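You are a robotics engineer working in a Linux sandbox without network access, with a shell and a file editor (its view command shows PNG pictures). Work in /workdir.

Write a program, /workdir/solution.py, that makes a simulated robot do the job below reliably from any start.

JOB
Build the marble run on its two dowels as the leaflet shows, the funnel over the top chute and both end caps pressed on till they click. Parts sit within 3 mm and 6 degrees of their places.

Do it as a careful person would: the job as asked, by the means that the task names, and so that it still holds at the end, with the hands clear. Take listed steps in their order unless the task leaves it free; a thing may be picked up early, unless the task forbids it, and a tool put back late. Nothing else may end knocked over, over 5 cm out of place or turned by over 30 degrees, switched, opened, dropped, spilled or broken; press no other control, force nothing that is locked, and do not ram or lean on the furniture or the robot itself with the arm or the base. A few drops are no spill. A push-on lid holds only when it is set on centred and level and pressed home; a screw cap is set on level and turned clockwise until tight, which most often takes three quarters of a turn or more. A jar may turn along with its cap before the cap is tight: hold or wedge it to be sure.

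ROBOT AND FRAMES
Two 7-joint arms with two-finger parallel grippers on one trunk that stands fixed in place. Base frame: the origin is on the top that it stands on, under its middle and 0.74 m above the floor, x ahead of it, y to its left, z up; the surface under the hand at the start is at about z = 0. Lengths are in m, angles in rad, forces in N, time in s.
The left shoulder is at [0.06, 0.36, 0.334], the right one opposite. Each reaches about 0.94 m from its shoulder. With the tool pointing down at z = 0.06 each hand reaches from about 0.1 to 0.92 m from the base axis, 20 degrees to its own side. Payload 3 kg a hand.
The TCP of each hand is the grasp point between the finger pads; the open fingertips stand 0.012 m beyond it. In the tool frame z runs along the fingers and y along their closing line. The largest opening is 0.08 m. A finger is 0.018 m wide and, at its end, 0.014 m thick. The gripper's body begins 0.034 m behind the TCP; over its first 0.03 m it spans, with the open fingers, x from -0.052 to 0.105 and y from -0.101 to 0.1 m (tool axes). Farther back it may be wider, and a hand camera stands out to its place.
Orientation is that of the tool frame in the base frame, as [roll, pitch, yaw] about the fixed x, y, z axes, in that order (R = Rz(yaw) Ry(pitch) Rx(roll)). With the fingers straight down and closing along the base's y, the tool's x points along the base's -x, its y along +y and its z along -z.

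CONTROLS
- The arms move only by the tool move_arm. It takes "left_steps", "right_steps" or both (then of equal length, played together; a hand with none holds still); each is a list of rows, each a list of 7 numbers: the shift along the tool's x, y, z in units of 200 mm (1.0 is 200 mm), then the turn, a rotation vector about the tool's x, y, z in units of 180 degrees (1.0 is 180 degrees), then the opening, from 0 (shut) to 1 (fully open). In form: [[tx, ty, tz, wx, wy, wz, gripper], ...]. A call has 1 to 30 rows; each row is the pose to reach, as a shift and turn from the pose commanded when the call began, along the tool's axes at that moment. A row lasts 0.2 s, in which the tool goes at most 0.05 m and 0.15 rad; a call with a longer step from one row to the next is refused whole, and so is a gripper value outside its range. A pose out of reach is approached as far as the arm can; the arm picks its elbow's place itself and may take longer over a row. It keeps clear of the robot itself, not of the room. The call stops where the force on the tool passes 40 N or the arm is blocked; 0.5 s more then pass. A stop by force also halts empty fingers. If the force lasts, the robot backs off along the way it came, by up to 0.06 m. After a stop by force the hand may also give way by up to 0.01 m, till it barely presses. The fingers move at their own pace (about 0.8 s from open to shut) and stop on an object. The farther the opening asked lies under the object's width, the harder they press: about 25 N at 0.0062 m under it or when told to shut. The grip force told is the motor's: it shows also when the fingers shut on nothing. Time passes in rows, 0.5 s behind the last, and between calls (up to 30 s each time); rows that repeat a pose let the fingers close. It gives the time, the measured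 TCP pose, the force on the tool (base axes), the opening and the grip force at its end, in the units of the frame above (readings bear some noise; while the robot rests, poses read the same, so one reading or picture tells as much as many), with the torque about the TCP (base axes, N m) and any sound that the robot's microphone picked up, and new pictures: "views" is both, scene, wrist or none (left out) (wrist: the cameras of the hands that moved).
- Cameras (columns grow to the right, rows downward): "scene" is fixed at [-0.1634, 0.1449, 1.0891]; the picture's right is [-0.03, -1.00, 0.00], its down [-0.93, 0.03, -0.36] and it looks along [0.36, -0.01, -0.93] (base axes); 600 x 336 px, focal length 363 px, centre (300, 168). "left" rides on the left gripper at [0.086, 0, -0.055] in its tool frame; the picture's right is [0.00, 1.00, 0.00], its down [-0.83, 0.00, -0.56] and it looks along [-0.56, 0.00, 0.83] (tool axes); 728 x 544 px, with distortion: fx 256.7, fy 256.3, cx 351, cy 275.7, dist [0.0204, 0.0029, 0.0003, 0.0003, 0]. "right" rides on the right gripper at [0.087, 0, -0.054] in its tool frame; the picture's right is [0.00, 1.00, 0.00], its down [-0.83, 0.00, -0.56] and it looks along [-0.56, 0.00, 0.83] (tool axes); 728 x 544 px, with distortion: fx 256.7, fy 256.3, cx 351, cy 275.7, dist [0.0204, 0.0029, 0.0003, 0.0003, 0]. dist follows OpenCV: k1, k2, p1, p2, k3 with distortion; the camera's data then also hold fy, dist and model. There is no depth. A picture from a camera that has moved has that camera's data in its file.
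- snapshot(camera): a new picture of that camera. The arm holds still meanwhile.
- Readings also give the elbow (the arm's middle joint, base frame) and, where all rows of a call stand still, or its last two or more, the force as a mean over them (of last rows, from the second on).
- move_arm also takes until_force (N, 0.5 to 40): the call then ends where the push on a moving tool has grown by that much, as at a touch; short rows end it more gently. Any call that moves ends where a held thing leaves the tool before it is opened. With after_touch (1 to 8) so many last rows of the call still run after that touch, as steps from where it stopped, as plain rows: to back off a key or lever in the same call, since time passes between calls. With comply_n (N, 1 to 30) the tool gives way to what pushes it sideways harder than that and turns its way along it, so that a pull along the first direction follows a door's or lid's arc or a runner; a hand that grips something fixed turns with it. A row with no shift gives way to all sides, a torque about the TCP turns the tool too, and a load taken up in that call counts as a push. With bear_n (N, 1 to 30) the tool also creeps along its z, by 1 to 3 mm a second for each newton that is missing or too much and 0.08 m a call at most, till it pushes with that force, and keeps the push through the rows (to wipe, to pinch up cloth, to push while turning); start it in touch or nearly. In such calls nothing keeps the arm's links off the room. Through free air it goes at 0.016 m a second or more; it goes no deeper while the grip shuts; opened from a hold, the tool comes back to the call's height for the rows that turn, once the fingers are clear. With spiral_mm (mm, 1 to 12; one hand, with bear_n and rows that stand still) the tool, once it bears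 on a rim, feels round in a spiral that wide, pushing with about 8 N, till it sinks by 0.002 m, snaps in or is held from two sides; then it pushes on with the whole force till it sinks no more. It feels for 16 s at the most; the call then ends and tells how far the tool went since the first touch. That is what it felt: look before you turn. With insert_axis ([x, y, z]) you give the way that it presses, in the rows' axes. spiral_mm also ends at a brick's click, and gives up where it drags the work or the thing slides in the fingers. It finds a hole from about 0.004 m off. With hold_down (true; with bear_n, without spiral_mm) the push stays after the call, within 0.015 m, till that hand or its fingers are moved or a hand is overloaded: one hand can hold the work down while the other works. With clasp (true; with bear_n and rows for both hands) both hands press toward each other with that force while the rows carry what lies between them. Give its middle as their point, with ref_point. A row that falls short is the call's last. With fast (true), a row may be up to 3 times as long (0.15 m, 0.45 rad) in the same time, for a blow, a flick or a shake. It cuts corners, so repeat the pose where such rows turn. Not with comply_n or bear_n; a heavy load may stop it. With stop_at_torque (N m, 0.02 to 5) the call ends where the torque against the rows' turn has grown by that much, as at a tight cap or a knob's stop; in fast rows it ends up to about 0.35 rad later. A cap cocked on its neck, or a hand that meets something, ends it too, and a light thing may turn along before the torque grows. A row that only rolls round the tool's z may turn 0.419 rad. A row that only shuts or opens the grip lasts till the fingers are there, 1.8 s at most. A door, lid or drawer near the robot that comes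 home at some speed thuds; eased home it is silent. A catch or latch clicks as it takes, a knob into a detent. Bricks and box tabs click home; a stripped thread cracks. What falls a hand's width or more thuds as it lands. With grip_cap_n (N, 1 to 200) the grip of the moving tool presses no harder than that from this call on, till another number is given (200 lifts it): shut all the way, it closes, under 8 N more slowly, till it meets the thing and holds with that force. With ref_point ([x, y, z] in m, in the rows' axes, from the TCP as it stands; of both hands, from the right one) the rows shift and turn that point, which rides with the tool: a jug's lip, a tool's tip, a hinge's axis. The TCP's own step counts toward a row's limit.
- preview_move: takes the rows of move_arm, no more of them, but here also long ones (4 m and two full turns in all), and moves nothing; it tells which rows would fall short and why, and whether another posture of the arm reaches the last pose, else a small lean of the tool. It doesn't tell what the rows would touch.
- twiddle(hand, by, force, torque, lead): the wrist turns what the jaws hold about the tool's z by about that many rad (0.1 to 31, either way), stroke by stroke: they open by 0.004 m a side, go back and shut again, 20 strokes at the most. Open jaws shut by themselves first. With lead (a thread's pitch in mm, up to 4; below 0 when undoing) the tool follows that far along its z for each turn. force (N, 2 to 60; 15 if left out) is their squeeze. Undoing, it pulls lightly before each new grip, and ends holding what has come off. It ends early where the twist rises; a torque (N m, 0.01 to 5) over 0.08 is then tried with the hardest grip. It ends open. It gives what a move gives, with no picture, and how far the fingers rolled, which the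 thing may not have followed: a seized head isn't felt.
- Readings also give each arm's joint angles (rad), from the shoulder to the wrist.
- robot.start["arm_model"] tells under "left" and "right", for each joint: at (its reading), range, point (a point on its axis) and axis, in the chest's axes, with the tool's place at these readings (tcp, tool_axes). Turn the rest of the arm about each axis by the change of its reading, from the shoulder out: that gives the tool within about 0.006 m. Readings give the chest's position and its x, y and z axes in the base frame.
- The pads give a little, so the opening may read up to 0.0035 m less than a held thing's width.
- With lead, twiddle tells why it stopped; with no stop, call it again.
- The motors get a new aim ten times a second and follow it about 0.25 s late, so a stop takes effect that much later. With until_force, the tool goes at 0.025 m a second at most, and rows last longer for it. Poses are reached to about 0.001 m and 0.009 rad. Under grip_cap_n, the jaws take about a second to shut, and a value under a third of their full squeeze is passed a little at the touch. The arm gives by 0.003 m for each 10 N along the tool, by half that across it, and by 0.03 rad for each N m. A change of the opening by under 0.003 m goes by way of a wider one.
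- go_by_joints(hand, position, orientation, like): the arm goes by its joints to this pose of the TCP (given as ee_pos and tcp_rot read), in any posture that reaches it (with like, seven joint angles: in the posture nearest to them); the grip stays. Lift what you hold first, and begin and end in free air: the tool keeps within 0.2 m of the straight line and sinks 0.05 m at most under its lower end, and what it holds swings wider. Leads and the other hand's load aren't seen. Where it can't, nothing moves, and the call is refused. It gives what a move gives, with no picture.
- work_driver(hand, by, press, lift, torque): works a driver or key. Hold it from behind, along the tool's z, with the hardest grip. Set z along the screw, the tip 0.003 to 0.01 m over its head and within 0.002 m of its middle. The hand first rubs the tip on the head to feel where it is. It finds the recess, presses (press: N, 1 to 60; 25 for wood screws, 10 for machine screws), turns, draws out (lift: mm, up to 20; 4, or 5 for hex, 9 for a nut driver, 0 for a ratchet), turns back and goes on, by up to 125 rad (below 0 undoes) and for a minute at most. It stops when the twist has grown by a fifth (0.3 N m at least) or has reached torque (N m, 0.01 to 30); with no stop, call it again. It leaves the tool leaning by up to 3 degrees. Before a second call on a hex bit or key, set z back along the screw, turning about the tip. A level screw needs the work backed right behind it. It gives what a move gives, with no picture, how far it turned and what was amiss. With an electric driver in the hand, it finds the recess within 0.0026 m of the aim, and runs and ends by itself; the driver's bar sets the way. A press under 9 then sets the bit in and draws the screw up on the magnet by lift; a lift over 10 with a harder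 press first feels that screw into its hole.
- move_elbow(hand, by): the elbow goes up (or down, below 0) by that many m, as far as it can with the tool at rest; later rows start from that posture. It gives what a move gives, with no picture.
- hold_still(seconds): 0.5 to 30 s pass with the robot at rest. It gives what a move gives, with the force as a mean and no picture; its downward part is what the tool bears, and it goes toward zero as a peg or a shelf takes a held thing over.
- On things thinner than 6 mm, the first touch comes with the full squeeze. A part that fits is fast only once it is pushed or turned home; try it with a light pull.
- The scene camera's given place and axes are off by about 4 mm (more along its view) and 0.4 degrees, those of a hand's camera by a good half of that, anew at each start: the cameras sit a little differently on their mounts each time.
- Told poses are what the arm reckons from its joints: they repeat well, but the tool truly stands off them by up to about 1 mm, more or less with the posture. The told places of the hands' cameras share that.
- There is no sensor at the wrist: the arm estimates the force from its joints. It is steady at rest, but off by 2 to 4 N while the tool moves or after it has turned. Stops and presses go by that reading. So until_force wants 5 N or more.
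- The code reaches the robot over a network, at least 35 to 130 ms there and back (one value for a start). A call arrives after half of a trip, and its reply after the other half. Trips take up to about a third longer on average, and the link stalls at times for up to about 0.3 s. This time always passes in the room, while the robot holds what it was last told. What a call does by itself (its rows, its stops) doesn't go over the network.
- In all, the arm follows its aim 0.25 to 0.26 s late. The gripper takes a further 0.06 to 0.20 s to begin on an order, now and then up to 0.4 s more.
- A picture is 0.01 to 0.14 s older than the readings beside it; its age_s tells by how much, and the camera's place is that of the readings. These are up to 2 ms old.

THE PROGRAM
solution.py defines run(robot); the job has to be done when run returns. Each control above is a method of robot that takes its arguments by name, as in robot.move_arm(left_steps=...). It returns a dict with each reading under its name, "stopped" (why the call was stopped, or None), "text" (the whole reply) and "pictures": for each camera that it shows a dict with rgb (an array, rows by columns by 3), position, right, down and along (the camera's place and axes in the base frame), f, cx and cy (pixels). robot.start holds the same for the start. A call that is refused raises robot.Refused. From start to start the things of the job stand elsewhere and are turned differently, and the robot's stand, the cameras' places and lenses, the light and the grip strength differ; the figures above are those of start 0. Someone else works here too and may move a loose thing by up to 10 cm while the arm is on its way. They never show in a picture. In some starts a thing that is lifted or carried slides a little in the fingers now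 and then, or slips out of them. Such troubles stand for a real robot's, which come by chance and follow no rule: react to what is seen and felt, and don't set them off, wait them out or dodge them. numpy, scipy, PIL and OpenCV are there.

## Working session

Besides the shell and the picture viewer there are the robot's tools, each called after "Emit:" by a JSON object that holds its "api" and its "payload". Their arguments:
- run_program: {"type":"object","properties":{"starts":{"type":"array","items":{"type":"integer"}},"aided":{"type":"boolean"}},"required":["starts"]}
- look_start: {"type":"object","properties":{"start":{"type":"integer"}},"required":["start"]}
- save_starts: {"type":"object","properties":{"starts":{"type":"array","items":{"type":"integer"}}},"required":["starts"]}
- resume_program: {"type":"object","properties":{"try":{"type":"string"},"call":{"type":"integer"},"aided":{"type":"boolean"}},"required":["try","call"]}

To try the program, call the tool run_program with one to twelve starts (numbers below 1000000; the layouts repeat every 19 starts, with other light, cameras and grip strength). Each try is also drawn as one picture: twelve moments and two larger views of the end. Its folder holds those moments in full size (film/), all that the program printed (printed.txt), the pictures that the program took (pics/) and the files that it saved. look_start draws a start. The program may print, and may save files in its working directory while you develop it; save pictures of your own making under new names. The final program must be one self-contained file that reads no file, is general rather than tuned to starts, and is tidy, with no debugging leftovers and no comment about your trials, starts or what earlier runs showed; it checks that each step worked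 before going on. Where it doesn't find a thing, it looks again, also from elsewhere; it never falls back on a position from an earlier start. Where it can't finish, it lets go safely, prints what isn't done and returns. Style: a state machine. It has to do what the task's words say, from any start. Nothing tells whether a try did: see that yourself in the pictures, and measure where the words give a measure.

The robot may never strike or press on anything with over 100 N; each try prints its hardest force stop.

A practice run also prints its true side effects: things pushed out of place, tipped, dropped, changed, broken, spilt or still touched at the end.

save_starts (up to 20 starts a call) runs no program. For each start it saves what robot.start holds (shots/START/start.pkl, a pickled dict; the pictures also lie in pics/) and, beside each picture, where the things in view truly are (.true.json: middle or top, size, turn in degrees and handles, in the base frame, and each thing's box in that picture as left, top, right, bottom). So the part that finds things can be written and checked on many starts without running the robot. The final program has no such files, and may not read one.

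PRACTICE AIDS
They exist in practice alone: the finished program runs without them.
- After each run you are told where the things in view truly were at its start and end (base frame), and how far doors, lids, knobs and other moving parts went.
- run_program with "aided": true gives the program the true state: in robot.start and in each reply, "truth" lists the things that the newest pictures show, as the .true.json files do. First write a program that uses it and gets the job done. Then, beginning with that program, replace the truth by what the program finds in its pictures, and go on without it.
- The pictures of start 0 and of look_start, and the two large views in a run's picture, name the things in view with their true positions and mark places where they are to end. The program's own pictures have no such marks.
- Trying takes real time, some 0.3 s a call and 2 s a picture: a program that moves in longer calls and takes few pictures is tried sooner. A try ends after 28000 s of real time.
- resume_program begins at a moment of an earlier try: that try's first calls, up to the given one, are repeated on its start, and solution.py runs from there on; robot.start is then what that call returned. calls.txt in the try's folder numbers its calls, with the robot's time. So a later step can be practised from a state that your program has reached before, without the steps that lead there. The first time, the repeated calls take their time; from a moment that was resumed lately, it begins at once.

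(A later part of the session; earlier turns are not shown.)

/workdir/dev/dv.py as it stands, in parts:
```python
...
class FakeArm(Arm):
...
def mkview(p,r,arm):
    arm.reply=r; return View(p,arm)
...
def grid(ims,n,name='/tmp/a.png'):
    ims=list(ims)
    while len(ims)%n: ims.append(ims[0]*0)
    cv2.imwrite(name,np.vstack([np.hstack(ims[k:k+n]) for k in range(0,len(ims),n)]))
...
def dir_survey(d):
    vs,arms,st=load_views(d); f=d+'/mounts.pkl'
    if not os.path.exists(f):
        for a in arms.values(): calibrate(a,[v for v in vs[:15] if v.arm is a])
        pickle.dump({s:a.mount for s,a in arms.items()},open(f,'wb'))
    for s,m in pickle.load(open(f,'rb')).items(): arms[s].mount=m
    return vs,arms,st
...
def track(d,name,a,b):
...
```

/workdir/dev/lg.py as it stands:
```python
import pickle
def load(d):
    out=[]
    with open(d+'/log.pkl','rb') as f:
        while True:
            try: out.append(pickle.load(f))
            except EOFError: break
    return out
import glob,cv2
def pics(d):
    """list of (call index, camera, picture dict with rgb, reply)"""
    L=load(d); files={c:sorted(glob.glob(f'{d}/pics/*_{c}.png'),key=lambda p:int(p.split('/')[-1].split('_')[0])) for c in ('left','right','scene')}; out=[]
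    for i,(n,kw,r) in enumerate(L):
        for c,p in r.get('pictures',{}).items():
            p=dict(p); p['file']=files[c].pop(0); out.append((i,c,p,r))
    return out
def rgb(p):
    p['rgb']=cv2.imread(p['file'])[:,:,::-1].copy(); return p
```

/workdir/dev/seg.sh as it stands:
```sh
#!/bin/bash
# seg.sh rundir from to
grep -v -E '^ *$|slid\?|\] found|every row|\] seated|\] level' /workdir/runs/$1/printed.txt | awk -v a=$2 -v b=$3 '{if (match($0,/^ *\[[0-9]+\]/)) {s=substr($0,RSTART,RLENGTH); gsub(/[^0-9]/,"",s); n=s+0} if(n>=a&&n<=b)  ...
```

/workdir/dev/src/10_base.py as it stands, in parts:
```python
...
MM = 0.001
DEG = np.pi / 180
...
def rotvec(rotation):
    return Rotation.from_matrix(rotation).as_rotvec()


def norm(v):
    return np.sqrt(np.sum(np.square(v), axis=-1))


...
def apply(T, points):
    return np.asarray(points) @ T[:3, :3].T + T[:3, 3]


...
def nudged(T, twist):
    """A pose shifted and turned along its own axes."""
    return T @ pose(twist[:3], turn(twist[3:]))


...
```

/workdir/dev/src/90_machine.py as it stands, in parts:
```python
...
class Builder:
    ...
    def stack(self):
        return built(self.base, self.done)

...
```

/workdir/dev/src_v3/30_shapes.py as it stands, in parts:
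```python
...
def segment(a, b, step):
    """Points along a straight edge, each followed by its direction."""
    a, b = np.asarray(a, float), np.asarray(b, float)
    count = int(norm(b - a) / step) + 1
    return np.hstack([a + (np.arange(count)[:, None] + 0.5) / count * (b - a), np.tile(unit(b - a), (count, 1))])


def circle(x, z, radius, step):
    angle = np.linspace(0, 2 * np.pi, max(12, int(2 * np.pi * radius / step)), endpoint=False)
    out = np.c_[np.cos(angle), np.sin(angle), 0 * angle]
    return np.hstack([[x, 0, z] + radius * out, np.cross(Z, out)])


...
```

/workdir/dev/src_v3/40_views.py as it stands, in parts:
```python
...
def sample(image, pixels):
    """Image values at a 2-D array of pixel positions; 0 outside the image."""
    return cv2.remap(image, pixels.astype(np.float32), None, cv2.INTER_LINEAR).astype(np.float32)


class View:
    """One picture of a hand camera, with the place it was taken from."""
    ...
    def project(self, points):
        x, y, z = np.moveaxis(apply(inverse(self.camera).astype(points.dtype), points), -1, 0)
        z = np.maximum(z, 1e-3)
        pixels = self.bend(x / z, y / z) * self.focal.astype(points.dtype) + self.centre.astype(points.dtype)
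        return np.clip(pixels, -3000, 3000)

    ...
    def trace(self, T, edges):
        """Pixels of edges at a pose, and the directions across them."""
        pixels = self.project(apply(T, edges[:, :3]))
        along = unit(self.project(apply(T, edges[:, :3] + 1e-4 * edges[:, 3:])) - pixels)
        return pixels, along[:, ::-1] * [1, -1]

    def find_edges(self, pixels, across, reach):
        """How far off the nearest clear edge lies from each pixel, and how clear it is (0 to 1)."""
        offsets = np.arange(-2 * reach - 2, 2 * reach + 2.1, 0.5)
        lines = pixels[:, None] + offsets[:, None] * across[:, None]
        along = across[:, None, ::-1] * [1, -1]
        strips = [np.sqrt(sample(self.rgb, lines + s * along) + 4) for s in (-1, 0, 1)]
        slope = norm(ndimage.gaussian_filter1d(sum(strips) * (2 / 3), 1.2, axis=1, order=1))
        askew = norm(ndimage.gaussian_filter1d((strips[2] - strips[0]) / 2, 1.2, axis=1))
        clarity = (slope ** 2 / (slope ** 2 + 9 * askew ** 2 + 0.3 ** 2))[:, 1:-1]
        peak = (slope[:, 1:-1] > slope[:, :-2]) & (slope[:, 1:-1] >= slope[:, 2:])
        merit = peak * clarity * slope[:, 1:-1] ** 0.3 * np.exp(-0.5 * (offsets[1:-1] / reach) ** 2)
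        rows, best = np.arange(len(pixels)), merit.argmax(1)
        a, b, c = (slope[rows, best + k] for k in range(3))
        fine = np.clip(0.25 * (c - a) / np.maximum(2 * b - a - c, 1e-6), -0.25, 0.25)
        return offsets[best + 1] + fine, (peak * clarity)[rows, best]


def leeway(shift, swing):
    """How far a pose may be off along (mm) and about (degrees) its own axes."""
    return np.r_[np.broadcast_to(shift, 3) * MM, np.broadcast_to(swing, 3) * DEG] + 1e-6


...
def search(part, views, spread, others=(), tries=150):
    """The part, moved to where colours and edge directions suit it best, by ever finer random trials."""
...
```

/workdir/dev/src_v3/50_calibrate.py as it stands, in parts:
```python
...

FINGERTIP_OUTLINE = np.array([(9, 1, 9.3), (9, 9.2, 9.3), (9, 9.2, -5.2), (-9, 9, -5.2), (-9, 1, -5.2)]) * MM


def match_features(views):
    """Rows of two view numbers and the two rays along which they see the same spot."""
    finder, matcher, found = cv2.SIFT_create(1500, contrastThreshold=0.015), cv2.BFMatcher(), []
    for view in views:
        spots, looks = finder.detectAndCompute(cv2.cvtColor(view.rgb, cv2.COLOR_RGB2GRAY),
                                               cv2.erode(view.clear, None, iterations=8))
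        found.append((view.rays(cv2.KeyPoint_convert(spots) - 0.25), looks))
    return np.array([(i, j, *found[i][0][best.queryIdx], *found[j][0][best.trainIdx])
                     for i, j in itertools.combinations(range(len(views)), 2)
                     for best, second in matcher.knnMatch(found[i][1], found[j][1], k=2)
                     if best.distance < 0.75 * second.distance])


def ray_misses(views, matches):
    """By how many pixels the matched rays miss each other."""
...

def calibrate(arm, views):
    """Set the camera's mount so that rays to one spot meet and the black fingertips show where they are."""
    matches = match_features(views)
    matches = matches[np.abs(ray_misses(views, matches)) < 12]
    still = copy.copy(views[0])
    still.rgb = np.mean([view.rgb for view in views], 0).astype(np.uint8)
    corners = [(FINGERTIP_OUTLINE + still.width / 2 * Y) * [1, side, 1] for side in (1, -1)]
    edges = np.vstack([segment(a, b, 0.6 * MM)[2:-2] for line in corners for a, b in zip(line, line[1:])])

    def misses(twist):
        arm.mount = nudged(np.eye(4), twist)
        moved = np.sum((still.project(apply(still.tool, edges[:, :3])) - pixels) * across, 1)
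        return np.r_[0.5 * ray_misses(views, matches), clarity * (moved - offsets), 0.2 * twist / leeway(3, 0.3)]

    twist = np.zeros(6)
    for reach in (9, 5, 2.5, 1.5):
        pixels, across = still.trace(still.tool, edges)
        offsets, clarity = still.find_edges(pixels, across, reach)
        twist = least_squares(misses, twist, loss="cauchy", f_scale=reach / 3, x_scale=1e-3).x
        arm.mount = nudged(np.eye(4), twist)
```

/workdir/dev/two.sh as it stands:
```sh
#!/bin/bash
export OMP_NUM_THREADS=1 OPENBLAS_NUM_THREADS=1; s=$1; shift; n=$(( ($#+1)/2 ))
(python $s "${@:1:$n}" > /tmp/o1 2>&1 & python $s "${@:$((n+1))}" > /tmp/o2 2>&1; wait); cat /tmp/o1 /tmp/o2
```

View /tmp/a.png

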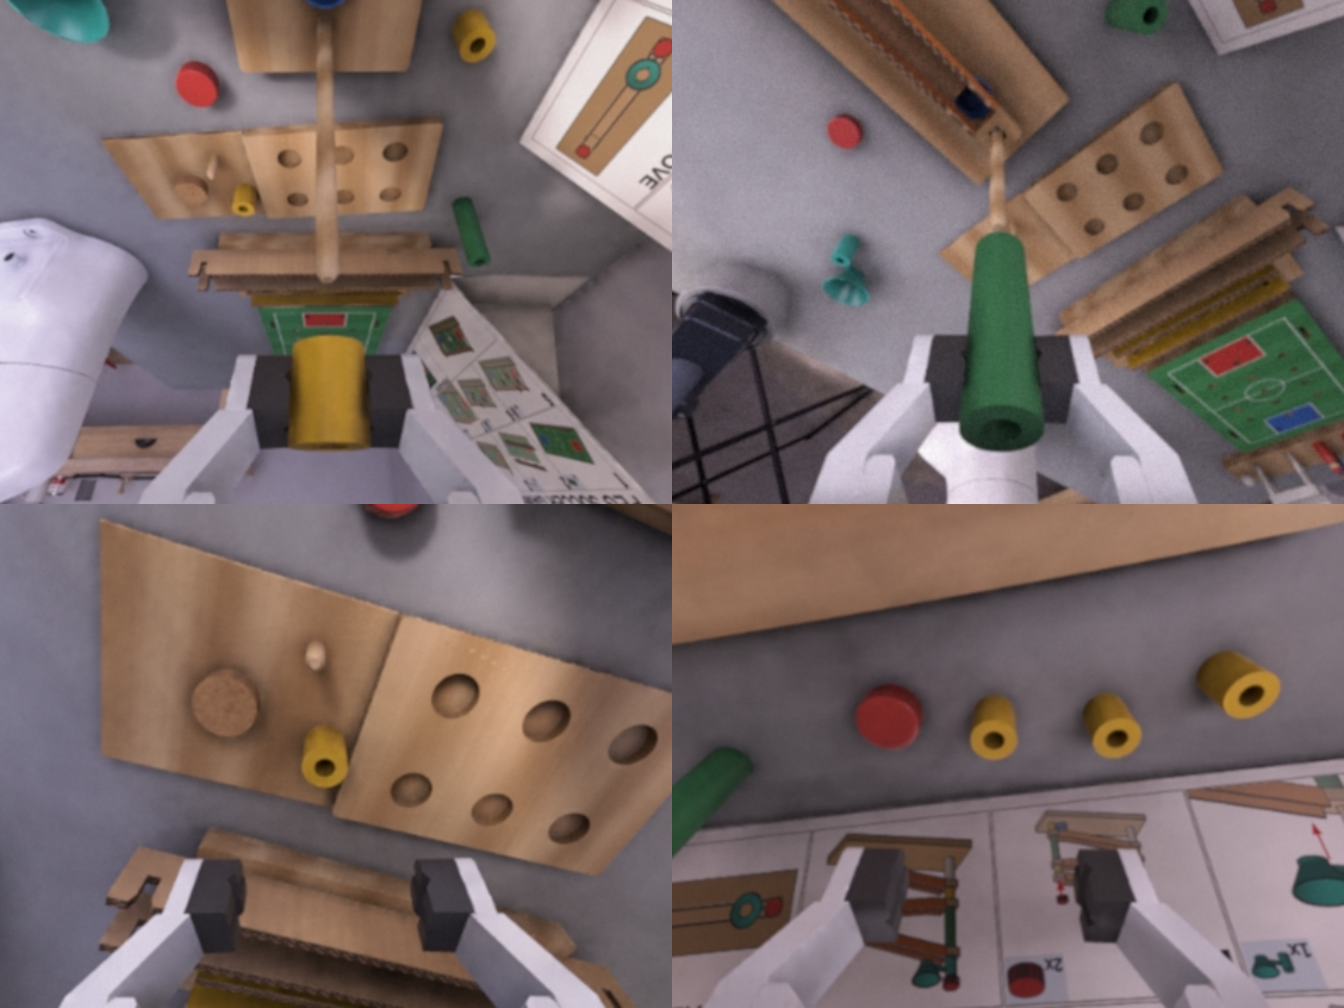

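```bash
cd /workdir/dev; W=190 ./seg.sh 019_start58 390 430; grep -E "^\[(182|192|202|212)\] level" ../runs/019_start59/printed.txt;  grep -E "^\[(40.|41.|42.)\] level" ../runs/019_start58/printed.txt; echo; W=190 ./seg.sh 019_start58 84 100; echo;  W=190 ./seg.sh 019_start57 280 304 | grep -v TOUCH
```

```text
[394] close end cap [461.3  68.1   6.3] [ -0.    0.3 160. ] sc 0.68 <err [ 0.3  0.1 -0.7] y101 t0> [-0.2  0.3 -0.2]
[396] at pick [ 0.  -0.1 -0.2] 35.70
[397] grip 26.70 [ 0.7 -0.3 -1.8]
[401] in hand end cap [365.2 -64.2 221.4] [ 0.5 21.1 90.2] sc 0.68 <err [0.2 0.8 1.4] y31 t0> [-0.8 -0.1  2.3] [ 0.6 21.1  0. ] 26.70
[401] retarget 0.51
Trouble: the end cap has to come in another way
[403] in hand end cap [364.6 -65.1 220.5] [-0.2 -0.1 89.9] sc 0.74 <err [0.6 0.9 3.5] y29 t21> [0.2 0.2 1.5] [ 0. -0.  0.] 26.70
[403] retarget 1.08
[403] base base [365.   45.4 121.4] [  0.    0.2 -90.1] sc 0.52 <err [ 0.   0.4 -1.6] y-90 t0> [-0.1  1.5 -0.2]
  [407] move_arm stopped in row 8 (left hand): TOUCH
  [408] move_arm stopped in row 4 (left hand): TOUCH
[408] entry 4.68 [-0.3 -1.3  0. ] [-0.9  0.4  1. ]
Trouble: the end cap did not go on
[413] in hand end cap [364.4 -65.2 218.6] [ 0.4 10.9 90. ] sc 0.77 <err [ 0.4 -0.2  3.6] y29 t21> [-1.7  0.1  0.5] [ 0.4 10.7  0. ] 26.70
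[413] retarget 2.64
[413] base base [365.1  45.7 122.3] [ -0.    0.1 -90.1] sc 0.54 <err [ 0.1  0.7 -0.7] y-90 t0> [0.1 0.9 1.6]
  [417] move_arm stopped in row 8 (left hand): TOUCH
  [418] move_arm stopped in row 4 (left hand): TOUCH
[418] entry 4.99 [-0.6 -1.6  0. ] [ 0.3 -3.1  1.1]
Trouble: the end cap did not go on
[423] in hand end cap [366.6 -64.7 219.3] [-0.4  0.4 90. ] sc 0.73 <err [ 0.6 -0.7  3.3] y28 t28> [-0.8 -0.3 -0.1] [-0.3  0.5 -0. ] 26.70
[423] retarget 1.09
[423] base base [364.8  46.9 122.6] [  0.   -0.  -90.2] sc 0.46 <err [-0.2 -1.1 -0.4] y-90 t0> [-0.1  1.3  0.6]
  [427] move_arm stopped in row 9 (left hand): TOUCH
  [428] move_arm stopped in row 4 (left hand): TOUCH
[428] entry 4.31 [-0.3 -1.6  0. ] [ 0.3 -0.2  1.2]
Trouble: the end cap did not go on
[182] level base [366.   46.4 125.2] [  0.    0.  -90.3] sc 0.00 <err [1.  1.4 2.2] y-90 t0>
[192] level base [366.2  46.6 124.9] [  0.    0.  -90.3] sc 0.00 <err [1.2 1.6 1.9] y-90 t0>
[202] level base [366.2  46.5 125.1] [  0.    0.  -90.3] sc 0.00 <err [1.2 1.5 2.1] y-90 t0>
[212] level base [366.2  46.9 125.3] [  0.    0.  -90.2] sc 0.00 <err [1.2 1.9 2.3] y-90 t0>
[403] level base [364.9  45.1 121. ] [  0.    0.  -90.1] sc 0.00 <err [-0.1  0.1 -2. ] y-90 t0>
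[413] level base [365.2  45.6 122. ] [  0.    0.  -90.1] sc 0.00 <err [ 0.2  0.6 -1. ] y-90 t0>
[423] level base [364.8  46.9 122.6] [  0.    0.  -90.2] sc 0.00 <err [-0.2 -1.1 -0.4] y-90 t0>

[88] close chute [380.2 272.3  33.8] [  -0.4   -0.1 -179.5] sc 0.57 <err [ 0.2  0.3 -0.2] y-180 t0> [-0.2  0.1 -0.1]
[90] at pick [-0.1 -0.2  0. ] 9.20
[91] grip 2.50 [-1.2  3.   0.5]
[95] in hand chute [474.9  38.9 265.8] [ -1.5   0.  -89.5] sc 0.55 <err [-0.1 -8.1 -1.2] y-90 t0> [ 7.4 -1.2 -0.3] [-1.5  0.2  0.6] 2.50
[95] retarget 0.73
[95] base base [365.4  45.2 123.7] [  0.   -0.1 -90. ] sc 0.36 <err [0.4 0.2 0.7] y-90 t0> [ 0.3 -0.8 -0.2]
[99] entry 0.89 [0.2 0.3 0.9] [-0.5 -0.9  1.6]
[100] in hand chute [365.7  42.5 238.6] [  0.9   2.4 -90.2] sc 0.51 <err [  0.7 -11.5  -1.4] y-90 t3> [3.6 0.8 4. ] [ 0.8  2.  -0.4] 2.50
Trouble: the chute did not go on

[282] close end cap [468.7  50.3   6.1] [   0.1    0.3 -180. ] sc 0.62 <err [ 1.7  0.3 -0.9] y144 t0> [ 0.7  0.4 -0.4]
[284] at pick [ 0. -0. -0.] 35.80
[285] grip 26.90 [ 0.9 -0.8  1.4]
[289] in hand end cap [365.8 205.9 273. ] [ -0.2  -0.1 -90.4] sc 0.61 <err [ 1.8  1.9 -2. ] y-126 t0> [-1.   0.6 -2.1] [-0. -0.  0.] 26.90
[289] retarget 0.41
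[289] base base [365.9  94.2 120.8] [  0.3  -0.1 -89.7] sc 0.54 <err [ 0.9 -0.8 -2.2] y-90 t0> [ 0.8 -0.7 -3.2]
[294] entry 7.31 [-0.1  0.8 -0. ] [ 0.1 -0.3  0.3]
Trouble: the end cap did not go on
[300] in hand end cap [364.7 204.4 271.9] [ -0.1   0.1 -89.9] sc 0.59 <err [ 1.7  1.4 -3.1] y-126 t0> [-0.2 -0.3 -0.3] [-0. -0.  0.] 26.90
[300] retarget 0.41
[300] base base [365.7  94.7 123.7] [  0.2   0.2 -89.8] sc 0.54 <err [ 0.7 -0.3  0.7] y-90 t0> [1.  0.6 3.3]
[304] entry 1.47 [0.7 1.  1.5] [1.3 2.3 1.4]
```

```bash
cd /workdir/dev; cat > errs.py <<'E'
import re,sys,glob,numpy as np
np.set_printoptions(precision=1,suppress=True,linewidth=200,sign=' ',floatmode='fixed')
for d in sorted(glob.glob('../runs/'+sys.argv[1]+'*')):
    print(d); cur=None
    for l in open(d+'/printed.txt'):
        m=re.search(r'STEP (\d+) (\w*) (left|right) (.*?) cost.*pick \[(.*?)\] yaw (\S+) pitch (\S+) .* to \[(.*?)\] yaw (\S+) pitch (\S+)',l)
        if m:
            if cur: print(cur)
            cur=f'{m[1]:>2}{m[2][:1]:1} {m[3][0]} {m[4][:6]:6} y{m[6]:>3}>{m[9]:>3} p{m[10]:>3}'; yaw={'close':float(m[6]),'in hand':float(m[9]),'level':float(m[9])}; seen=set()
        m=re.match(r'\[\d+\] (close|in hand|level) .* sc (\S+) <err \[(.*?)\]',l)
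        if m and m[1] not in seen:
            seen.add(m[1]); e=np.array(list(map(float,m[3].split()))); a=np.radians(yaw[m[1]]); e=np.array([e[0]*np.cos(a)+e[1]*np.sin(a),-e[0]*np.sin(a)+e[1]*np.cos(a),e[2]])
            cur+=f' {m[1][:2]} {e}'
        m=re.match(r'\[\d+\] entry (\S+)',l)
        if m: cur+=' e'+m[1][:3]
    print(cur)
E
python errs.py 019_start59; python errs.py 019_start65;
```

```text
../runs/019_start59
 0  l cup    y 90>308 p-21 cl [-1.1  0.7 -0.2] in [-0.8 -1.2 -0.3] le [-0.5 -0.9  1.1] e0.8
 1  r medium y180>210 p  7 cl [ 0.4  0.7  1.5] in [-0.3  0.2  1.3] le [ 0.0  0.0  1.0] e0.1
 2  r short  y170>165 p  0 cl [-0.5 -0.1  0.5]
 2  r short  y 40>330 p-21 cl [ 0.4  0.0  0.9] in [-0.5  0.2  0.2] le [ 0.5  0.9  1.3] e0.0
 3  r chute  y196>270 p-20 cl [-0.7  0.1  0.5] in [-0.8  1.1  0.4] le [-0.7  1.2  0.6] e0.5 e0.0
 4  r short  y330>345 p-14 cl [ 0.1  0.6  0.1] in [-0.8  0.4 -0.1] le [ 0.4  0.8  1.1] e0.0
 5  l long s y 30> 45 p  0 cl [-2.7 -0.2 -1.2] in [-2.3  0.3  0.4] le [ 1.7  0.3  2.2] e5.1 e5.3 e5.5 e0.0
 6  l chute  y196> 90 p -0 cl [ 0.1  0.4 -0.1] in [-0.6  0.3  0.1] le [ 0.4  0.8 -0.3] e-0. e-0.
 7  r long s y200>224 p -0 cl [-1.5  1.0 -0.5] in [-2.2  1.0 -0.5] le [ 0.0 -0.4  0.7] e0.2
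 8  r short  y180>180 p  0 cl [-0.1  0.2  1.3] in [-0.8  0.7  0.2] le [ 0.8 -0.1  0.5] e-0.
 9  l chute  y174> 90 p-30 cl [-0.4  0.2  0.6] in [-0.8  0.7 -0.5] le [-0.7  1.2 -0.4] e-0. e-0.
10  r funnel y203>254 p-35 cl [-0.9  0.3 -0.0] in [-0.2  0.7  0.1] le [-0.6  0.2  0.8] e0.3
11  r end ca y200>269 p -0 cl [-1.6 -0.1 -1.9] in [-1.6  0.9 -0.5] le [ 0.9  0.2 -1.7] e1.3
12  l end ca y170> 90 p-21 cl [ 0.4  0.8 -0.4] in [-1.4  0.8 -1.0] le [-0.7 -0.0  1.7] e0.1
../runs/019_start65
 0  l cup    y110>233 p-21 cl [-1.4 -2.5 -1.7] in [-3.5 -2.7 -3.2] le [-1.0 -1.0 -2.6] e3.7 e0.6
 1  l medium y 30> 45 p 14 cl [-3.2 -2.5 -1.0] in [-4.0 -3.0 -0.9] le [-3.8 -2.0 -0.3] e0.0
 2  r short  y250>225 p -0 cl [-1.3 -0.3 -1.4] in [ 0.1  0.2  0.3] le [ 0.1 -0.4  1.1] e-0.
 3  l chute  y188> 90 p-20 cl [-2.7 -1.9 -2.8] in [-3.0 -2.3 -3.5] le [-2.5 -2.6 -2.4] e0.1 e0.0
 4  r short  y 20> 45 p-21 cl [ 0.1 -0.4  0.4] in [-0.9  0.1  0.4] le [-0.4  0.2  1.5] e0.2
 5  l long s y180>165 p  0 cl [-2.4 -2.4 -1.1] in [-3.3 -2.3 -2.1] le [-3.2 -2.7 -3.4] e0.1
 6  r chute  y359>270 p -0 cl [-0.5  0.2 -0.4] in [-0.6 -1.0 -0.1] le [-1.5  3.1  0.6] e5.9 e-0. e0.5
 7  r long s y210>255 p  0 cl [-0.1 -0.3 -0.2] in [-0.5 -0.8  0.5] le [-1.2 -0.4 -0.1] e0.0
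 8  l short  y 30> 45 p  0 cl [-2.8 -2.0 -1.2] in [-3.9 -2.5 -2.2] le [-2.0 -1.8 -2.6] e0.1
 9  r chute  y179>270 p 12 cl [ 0.6  0.3 -0.3] in [ 0.9 -0.7  0.5] le [ 0.3  0.3  2.7] e0.5 e0.0
10  r funnel y299>285 p -0 cl [ 0.3 -0.9  0.0] in [ 0.2 -0.3 -0.0] le [ 0.3  0.6 -1.7] e0.3
11  r end ca y240>270 p-14 cl [-0.6 -0.4 -2.6] in [-1.3 -0.1 -0.9] le [ 0.7 -1.3  0.4] e0.6
12  l end ca y190> 90 p-29 cl [-0.9 -2.7 -2.9] in [-3.0 -2.8 -6.2] le [-1.2  1.0 -3.0] e4.6 e3.9 e1.2
```

```bash
cd /workdir/dev; grep "in hand" ../runs/019_start65/printed.txt | head -3; cat > x.py <<'E'
from dv import *
track('019_start65','medium',70,74)
ims=[]
for d in ('019_start65','019_start59'):
  vs,arms,st=dir_survey('../runs/'+d)
  for side in ('left',):
    a=arms[side]; own=[v for v in vs[:15] if v.arm is a]
    print(d,side,a.mount[:3,3]/MM, rotvec(a.mount[:3,:3])/DEG,[v.width for v in own])
    still=copy.copy(own[0]); still.rgb=np.mean([v.rgb for v in own],0).astype(np.uint8)
    for s in (-1,1):
        line=(FINGERTIP_OUTLINE+still.width/2*Y)*[1,s,1]; e=np.vstack([segment(p,q,0.6*MM)[2:-2] for p,q in zip(line,line[1:])])
        px=still.project(apply(still.tool,e[:,:3])); c=px.mean(0).astype(int)-45
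        im=cv2.resize(np.clip(still.rgb[c[1]:c[1]+90,c[0]:c[0]+90,::-1]*1.5,0,255).astype(np.uint8),None,fx=4,fy=4,interpolation=cv2.INTER_CUBIC)
        for p in (px-c+.5)*4-.5: cv2.circle(im,tuple(np.round(p).astype(int)),1,(0,255,0),-1)
        ims.append(im)
grid(ims,4)
E
python x.py
```

```text
[43] in hand cup [363.9 -33.6  47.8] [   0.3   -0.  -127.5] sc 0.60 <err [-0.1  4.4 -3.2] y92 t1> [-1.2 -2.2 -2. ] [ 0. -0. -0.] 28.60
[53] in hand cup [364.7 -35.1  46.3] [   0.2    0.  -127.6] sc 0.62 <err [-0.3  3.9 -3.7] y92 t1> [-0.1 -0.2  0. ] [ 0. -0. -0.] 28.60
[56] in hand cup [365.2 -35.8  45.8] [  0.1  -0.1 -52.6] sc 0.66 <err [-3.8  1.2 -4.2] y167 t1> [ 0.6 -0.1 -0. ] [ 0.1 -0.  -0. ] 28.60
70 213.0 [ 146.8 -215.3   33.8] [-0.8, -0.3, 0.3] w 0.0181 41.3 ([150.0, -214.0, 24.0], -126.0, 0, [5.7, 0.5, 8.7]) 
71 214.4 [ 146.4 -214.8   64.1] [0.3, -0.5, -2.0] w 0.0181 40.8 ([149.0, -214.0, 54.0], -126.0, 0, [5.0, 0.6, 9.2]) 
72 221.0 [319.8 114.4 329.1] [0.0, -0.9, 0.6] w 0.0181 41.3 ([322.0, 116.0, 319.0], -111.0, 0, [5.1, 0.4, 9.1]) 
73 221.8 [319.8 114.4 329.2] [-0.2, -1.3, 0.8] w 0.0181 41.0 ([322.0, 116.0, 319.0], -111.0, 0, [5.1, 0.4, 9.2]) 
74 223.6 [362.1 156.6 298.9] [0.4, 0.0, -0.3] w 0.0181 41.2 ([364.0, 159.0, 289.0], -111.0, 0, [5.4, -0.4, 8.8]) 
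019_start65 left [ 2.34  2.38 -3.03] [ 0.46 -0.53 -0.27] [0.0799, 0.0799, 0.0799, 0.0799, 0.0799, 0.0799, 0.0799]
019_start59 left [-1.39  3.41 -3.32] [-0.15  0.02 -0.26] [0.0799, 0.0799, 0.0799, 0.0799, 0.0799, 0.0799, 0.0799]
```

View /tmp/a.png

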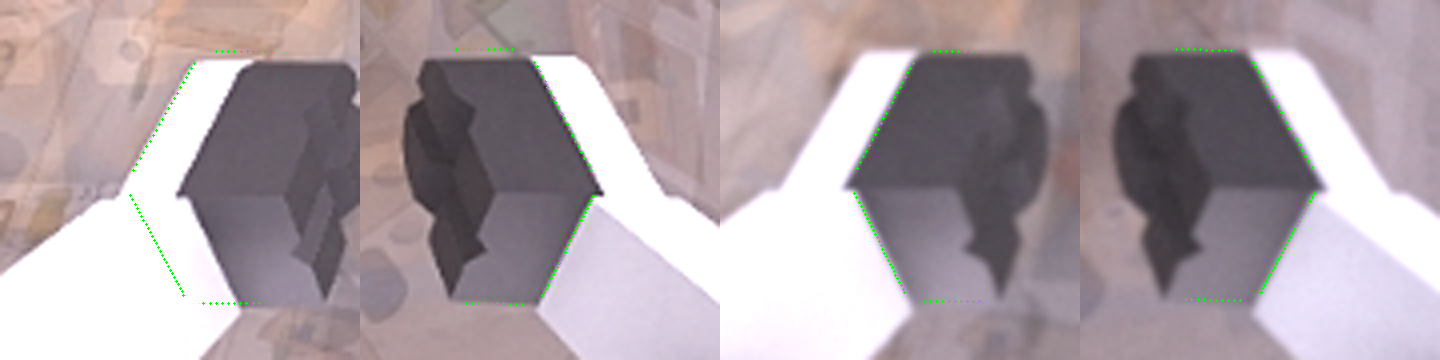

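```bash
cd /workdir/dev; cat lg.py; cat > mk_cal.py <<'E'
from dv import *
import sys
for d in sys.argv[1:]:
    f=f'cache/cal_{os.path.basename(d)}.pkl'
    if os.path.exists(f): continue
    L=lg.load(d); P=[x for x in lg.pics(d) if x[1]!='scene' and x[0]>0][:15]; arms={s:FakeArm(s,L[0][2]) for s in('left','right')}
    vs=[mkview(lg.rgb(p),r,arms[c]) for i,c,p,r in P]; out={}
    for s,a in arms.items():
        own=[v for v in vs if v.arm is a]
        out[s]=(match_features(own),np.mean([v.rgb for v in own],0).astype(np.uint8),[{k:v.__dict__[k] for k in('tool','told','focal','centre','lens','width')} for v in own])
    pickle.dump(out,open(f,'wb'))
E
time ./two.sh mk_cal.py ../runs/01[789]_start*; ls cache | wc -l
```

```text
import pickle
def load(d):
    out=[]
    with open(d+'/log.pkl','rb') as f:
        while True:
            try: out.append(pickle.load(f))
            except EOFError: break
    return out
import glob,cv2
def pics(d):
    """list of (call index, camera, picture dict with rgb, reply)"""
    L=load(d); files={c:sorted(glob.glob(f'{d}/pics/*_{c}.png'),key=lambda p:int(p.split('/')[-1].split('_')[0])) for c in ('left','right','scene')}; out=[]
    for i,(n,kw,r) in enumerate(L):
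        for c,p in r.get('pictures',{}).items():
            p=dict(p); p['file']=files[c].pop(0); out.append((i,c,p,r))
    return out
def rgb(p):
    p['rgb']=cv2.imread(p['file'])[:,:,::-1].copy(); return p
69
real	0m37.567s
user	1m9.687s
sys	0m4.104s
```

```bash
cd /workdir/dev; cat >> dv.py <<'E'
def cal_set():
    for f in sorted(glob.glob(_here+'/cache/cal_*.pkl')):
        for s,(m,mean,ds) in pickle.load(open(f,'rb')).items():
            a=FakeArm(s); vs=[]
            for d in ds:
                v=View.__new__(View); v.__dict__.update(d); v.arm=a; v.rgb=mean; vs.append(v)
            yield f.split('cal_')[1][:-4],a,vs,m
E
cat > t23.py <<'E'
from dv import *
out={}; ims=[]
for name,a,vs,m in cal_set():
    m=m[np.abs(ray_misses(vs,m))<12]
    def misses(t):
        a.mount=nudged(np.eye(4),t); return np.r_[0.5*ray_misses(vs,m),0.2*t/leeway(3,0.3)]
    t=np.zeros(6)
    for reach in (9,3,1.5): t=least_squares(misses,t,loss='cauchy',f_scale=reach/3,x_scale=1e-3).x
    r=np.abs(misses(t))*2; out[name,a.side]=t
    if len(ims)<8:
        v=vs[0]
        # rectified fingertip: ideal camera
        for s in (-1,1):
            line=(FINGERTIP_OUTLINE+v.width/2*Y)*[1,s,1]; e=np.vstack([segment(p,q,0.6*MM)[2:-2] for p,q in zip(line,line[1:])])
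            px=v.project(apply(v.tool,e[:,:3])); c=px.mean(0).astype(int)-45
            im=cv2.resize(v.rgb[c[1]:c[1]+90,c[0]:c[0]+90,::-1],None,fx=4,fy=4,interpolation=cv2.INTER_CUBIC)
            for p in (px-c+.5)*4-.5: cv2.circle(im,tuple(np.round(p).astype(int)),1,(0,255,0),-1)
            ims.append(im)
pickle.dump(out,open('cache/sift_only.pkl','wb')); grid(ims,4)
for s in ('left','right'):
    T=np.array([t for k,t in out.items() if k[1]==s])/leeway(1,1); print(s,T.mean(0),T.std(0),np.abs(T).max(0))
E
time python t23.py
```

```text
left [ 0.37  0.67 -0.43 -0.05  0.04 -0.04] [1.78 1.77 3.21 0.2  0.18 0.13] [3.77 4.89 8.16 0.43 0.45 0.34]
right [ 0.74  0.54  0.37 -0.03  0.01 -0.02] [1.72 1.12 2.47 0.13 0.11 0.17] [3.82 3.26 7.37 0.31 0.3  0.38]
real	0m3.197s
user	0m4.923s
sys	0m0.060s
```

View /tmp/a.png

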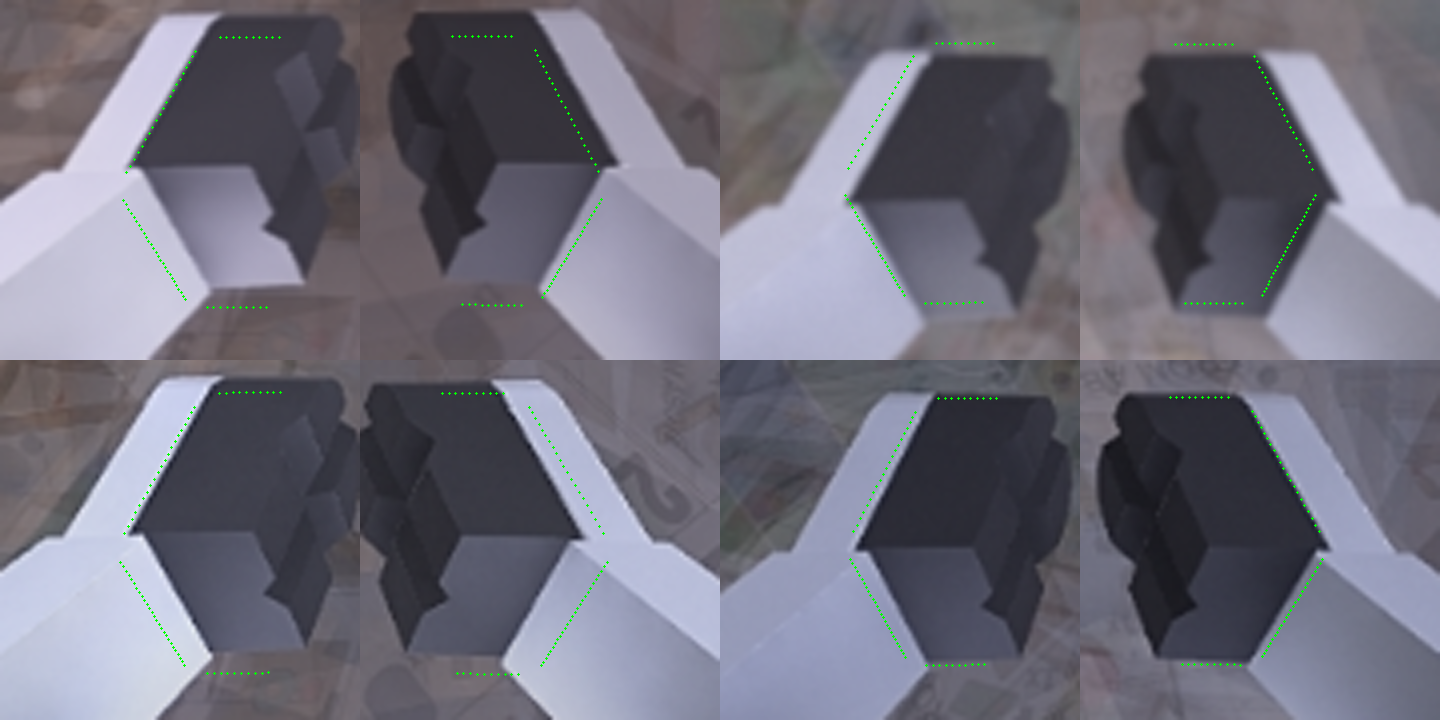

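```bash
cd /workdir/dev; cat > t24.py <<'E'
from dv import *
S=pickle.load(open('cache/sift_only.pkl','rb')); R=[]
for name,a,vs,m in cal_set():
    a.mount=nudged(np.eye(4),S[name,a.side]); v=vs[0]; row=[]
    for g in (0.5,1,1.5,2.2):
        res=[]
        for s in (-1,1):
            y=np.arange(2,21,0.05); z=np.linspace(-1,5,12)
            P=np.stack(np.broadcast_arrays(9.,s*(y[None]+40),z[:,None]),-1)*MM
            prof=cv2.remap(((v.rgb.mean(2)+4)**g).astype(np.float32),v.project(apply(v.tool,P)).astype(np.float32),None,cv2.INTER_CUBIC).mean(0)
            d=ndimage.gaussian_filter1d(prof,5,order=1); i,j=d.argmax(),d.argmin()
            res.append((y[i],y[j],(d>d.max()/2).sum()*.05))
        res=np.mean(res,0); row.append((res[1]-res[0])*51.7/(40+res[:2].mean()))
        if g==1: bl=res[2]
    R.append([bl,*row])
R=np.array(R); R=R[np.argsort(R[:,0])]
for k in range(0,62,12): print(R[k:k+12].mean(0),R[k:k+12].std(0))
E
python t24.py
```

```text
[0.7  4.94 4.9  4.86 4.83] [0.02 0.03 0.04 0.03 0.04]
[0.78 5.   4.93 4.89 4.83] [0.02 0.04 0.05 0.05 0.03]
[0.84 5.04 4.96 4.89 4.81] [0.02 0.03 0.04 0.04 0.04]
[0.91 5.09 5.   4.92 4.83] [0.03 0.05 0.04 0.04 0.04]
[1.02 5.19 5.08 4.98 4.86] [0.04 0.05 0.05 0.06 0.07]
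[1.15 5.31 5.18 5.02 4.88] [0.03 0.02 0.04 0.04 0.05]
```

```bash
cd /workdir/dev; python - <<'E'
from dv import sub
f='src/40_views.py'
s=open(f).read(); i=s.index("        strips = [np.sqrt(sample"); j=s.index("def leeway(")
s=s[:i]+'''        strips = np.sqrt([sample(self.rgb, lines + s * along) + 4 for s in (-1, 0, 1)])
        slope = norm(ndimage.gaussian_filter1d(2 * strips.mean(0), 1.2, axis=1, order=1))
        askew = norm(ndimage.gaussian_filter1d((strips[2] - strips[0]) / 2, 1.2, axis=1))
        rise = norm(ndimage.gaussian_filter1d(strips.mean(0) ** 4.4, 1.2, axis=1, order=1))     # in units of light
        before, at, after = rise[:, :-2], rise[:, 1:-1], rise[:, 2:]
        clarity = (slope ** 2 / (slope ** 2 + 9 * askew ** 2 + 0.3 ** 2))[:, 1:-1] * (at > before) * (at >= after)
        fine = np.clip(0.25 * (after - before) / np.maximum(2 * at - before - after, 1e-6), -0.25, 0.25)
        merit = clarity * slope[:, 1:-1] ** 0.3 * np.exp(-0.5 * (offsets[1:-1] / reach) ** 2)
        best = np.arange(len(pixels)), merit.argmax(1)
        return (offsets[1:-1] + fine)[best], clarity[best]


'''+s[j:]
open(f,'w').write(s)
f='src/50_calibrate.py'
s=open(f).read(); i=s.index("FINGERTIP_OUTLINE = "); j=s.index("def match_features")
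s=s[:i]+'''# Edges of a fingertip in mm from its gripping face: the black pad's outline and the white rim's outer side.
FINGERTIP = [[(9, 1, 9.3), (9, 9.2, 9.3), (9, 9.2, -5.2), (-9, 9, -5.2), (-9, 1, -5.2)], [(9, 14.1, -5), (9, 14.1, 8)]]


'''+s[j:]
i=s.index("def calibrate(")
s=s[:i]+'''def calibrate(arm, views):
    """Set the camera's mount so that rays to one spot meet and the fingertips show where they are."""
    matches = match_features(views)
    matches = matches[np.abs(ray_misses(views, matches)) < 12]
    still = copy.copy(views[0])
    still.rgb = np.mean([view.rgb for view in views], 0).astype(np.uint8)
    lines = [((np.array(line) * MM + still.width / 2 * Y) * [1, side, 1])[::side] for side in (1, -1) for line in FINGERTIP]
    edges = np.vstack([segment(a, b, 0.6 * MM)[2:-2] for line in lines for a, b in zip(line, line[1:])])

    def contrast(twist):
        arm.mount = nudged(np.eye(4), twist)
        pixels, across = still.trace(still.tool, edges)
        return np.diff(sample(still.rgb, np.array([pixels + 2 * across, pixels - 2 * across])), axis=0).sum()

    def misses(twist):
        arm.mount = nudged(np.eye(4), twist)
        moved = np.sum((still.project(apply(still.tool, edges[:, :3])) - pixels) * across, 1)
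        return np.r_[0.5 * ray_misses(views, matches), clarity * (moved - offsets), 0.2 * twist / leeway(3, 0.3)]

    twist = max(np.random.default_rng(3).normal(0, leeway(3.5, 0), (2000, 6)), key=contrast)
    for reach in (2.5, 1.5, 1.5):
        arm.mount = nudged(np.eye(4), twist)
        pixels, across = still.trace(still.tool, edges)
        offsets, clarity = still.find_edges(pixels, across, reach)
        twist = least_squares(misses, twist, loss="cauchy", f_scale=reach / 3, x_scale=1e-3).x
    arm.mount = nudged(np.eye(4), twist)
'''
open(f,'w').write(s)
E
cat > t25.py <<'E'
import dv
from dv import *
out={}; ims=[]; R=[]; S=pickle.load(open('cache/sift_only.pkl','rb'))
for name,a,vs,m in cal_set():
    dv.match_features=lambda views:m
    calibrate(a,vs); out[name,a.side]=np.r_[a.mount[:3,3],rotvec(a.mount[:3,:3])]; v=vs[0]; row=[]
    for s in (-1,1):
        segs=[segment(p,q,0.6*MM)[2:-2] for l in FINGERTIP for line in [(np.array(l)*MM+v.width/2*Y)*[1,s,1]] for p,q in zip(line,line[1:])]
        row.append([[s*np.median(h) for h in np.array_split(v.find_edges(*v.trace(v.tool,e),1.5)[0],2)] for e in segs])
        if len(ims)<8:
            px=v.project(apply(v.tool,np.vstack(segs)[:,:3])); c=px.mean(0).astype(int)-45
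            im=cv2.resize(v.rgb[c[1]:c[1]+90,c[0]:c[0]+90,::-1],None,fx=3,fy=3,interpolation=cv2.INTER_CUBIC)
            for p in (px-c+.5)*3-.5: cv2.circle(im,tuple(np.round(p).astype(int)),1,(0,255,0),-1)
            ims.append(im)
    R.append(row)
R=np.array(R); print(np.median(R,0).reshape(2,-1)); print(R.std(0).reshape(2,-1))
pickle.dump(out,open('cache/mounts_new.pkl','wb')); grid(ims,4)
for s in ('left','right'):
    T=np.array([t for k,t in out.items() if k[1]==s])/leeway(1,1); print(s,T.mean(0),T.std(0),np.abs(T).max(0))
    T=np.array([t-S[k] for k,t in out.items() if k[1]==s])/leeway(1,1); print(' vs sift',T.mean(0),T.std(0),np.abs(T).max(0))
E
time python t25.py
```

```text
[[-0.03  0.12  0.1   0.05 -0.01  0.05  0.08  0.77  0.02  0.13]
 [-0.01 -0.04  0.07  0.04  0.08  0.15  0.37  1.01 -0.01  0.16]]
[[1.29 1.35 0.53 0.42 0.8  1.05 1.46 1.6  0.61 0.46]
 [1.24 1.28 0.45 0.5  0.75 0.85 1.24 1.4  0.66 0.42]]
left [ 0.22 -1.28 -0.96 -0.32  0.09 -0.08] [3.46 3.55 3.32 0.58 0.51 0.17] [ 6.85  7.65 10.81  1.33  0.89  0.39]
 vs sift [-0.15 -1.95 -0.53 -0.27  0.05 -0.03] [4.55 3.26 4.71 0.59 0.51 0.15] [ 8.88  9.54 10.61  1.22  1.06  0.29]
right [ 0.61 -0.61 -1.47 -0.25  0.02  0.01] [4.81 2.27 3.12 0.34 0.5  0.22] [ 8.54  7.28 11.84  1.26  0.97  0.44]
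 vs sift [-0.13 -1.15 -1.84 -0.22  0.01  0.03] [4.4  2.06 2.95 0.32 0.5  0.08] [ 7.71  7.35 11.85  1.1   0.86  0.17]
real	0m20.550s
user	0m24.495s
sys	0m0.152s
```

View /tmp/a.png

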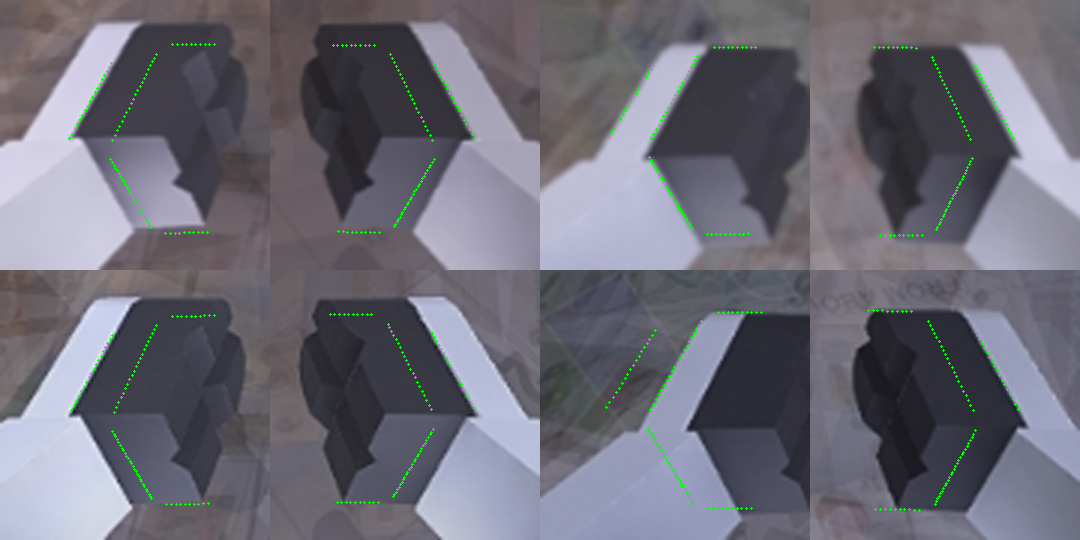

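```bash
cd /workdir/dev; sed -i 's/np.array(\[pixels + 2 \* across, pixels - 2 \* across\])/np.array([pixels - 2 * across, pixels + 2 * across])/' src/50_calibrate.py; python t25.py
```

```text
[[-0.45 -0.22  0.27  0.27 -0.3  -0.07  1.41  1.18 -0.03  0.06]
 [-0.44 -0.36  0.12  0.24 -0.25 -0.06  1.6   1.43 -0.04  0.06]]
[[0.26 0.28 0.14 0.19 0.13 0.11 0.28 0.32 0.14 0.13]
 [0.26 0.24 0.09 0.09 0.12 0.11 0.33 0.38 0.11 0.13]]
left [ 0.07  0.52 -0.07 -0.04  0.06 -0.04] [1.48 1.64 2.68 0.14 0.15 0.13] [4.05 3.8  7.06 0.32 0.31 0.31]
 vs sift [-0.3  -0.15  0.36  0.01  0.02  0.  ] [1.13 1.42 1.36 0.16 0.11 0.05] [2.97 4.19 3.75 0.35 0.32 0.11]
right [ 0.09  0.42 -0.12 -0.07  0.08 -0.01] [1.48 1.24 2.5  0.13 0.13 0.17] [4.23 3.1  5.45 0.26 0.34 0.35]
 vs sift [-0.65 -0.12 -0.48 -0.04  0.07  0.01] [0.6  0.53 1.1  0.05 0.07 0.02] [1.78 1.1  2.87 0.16 0.19 0.07]
```

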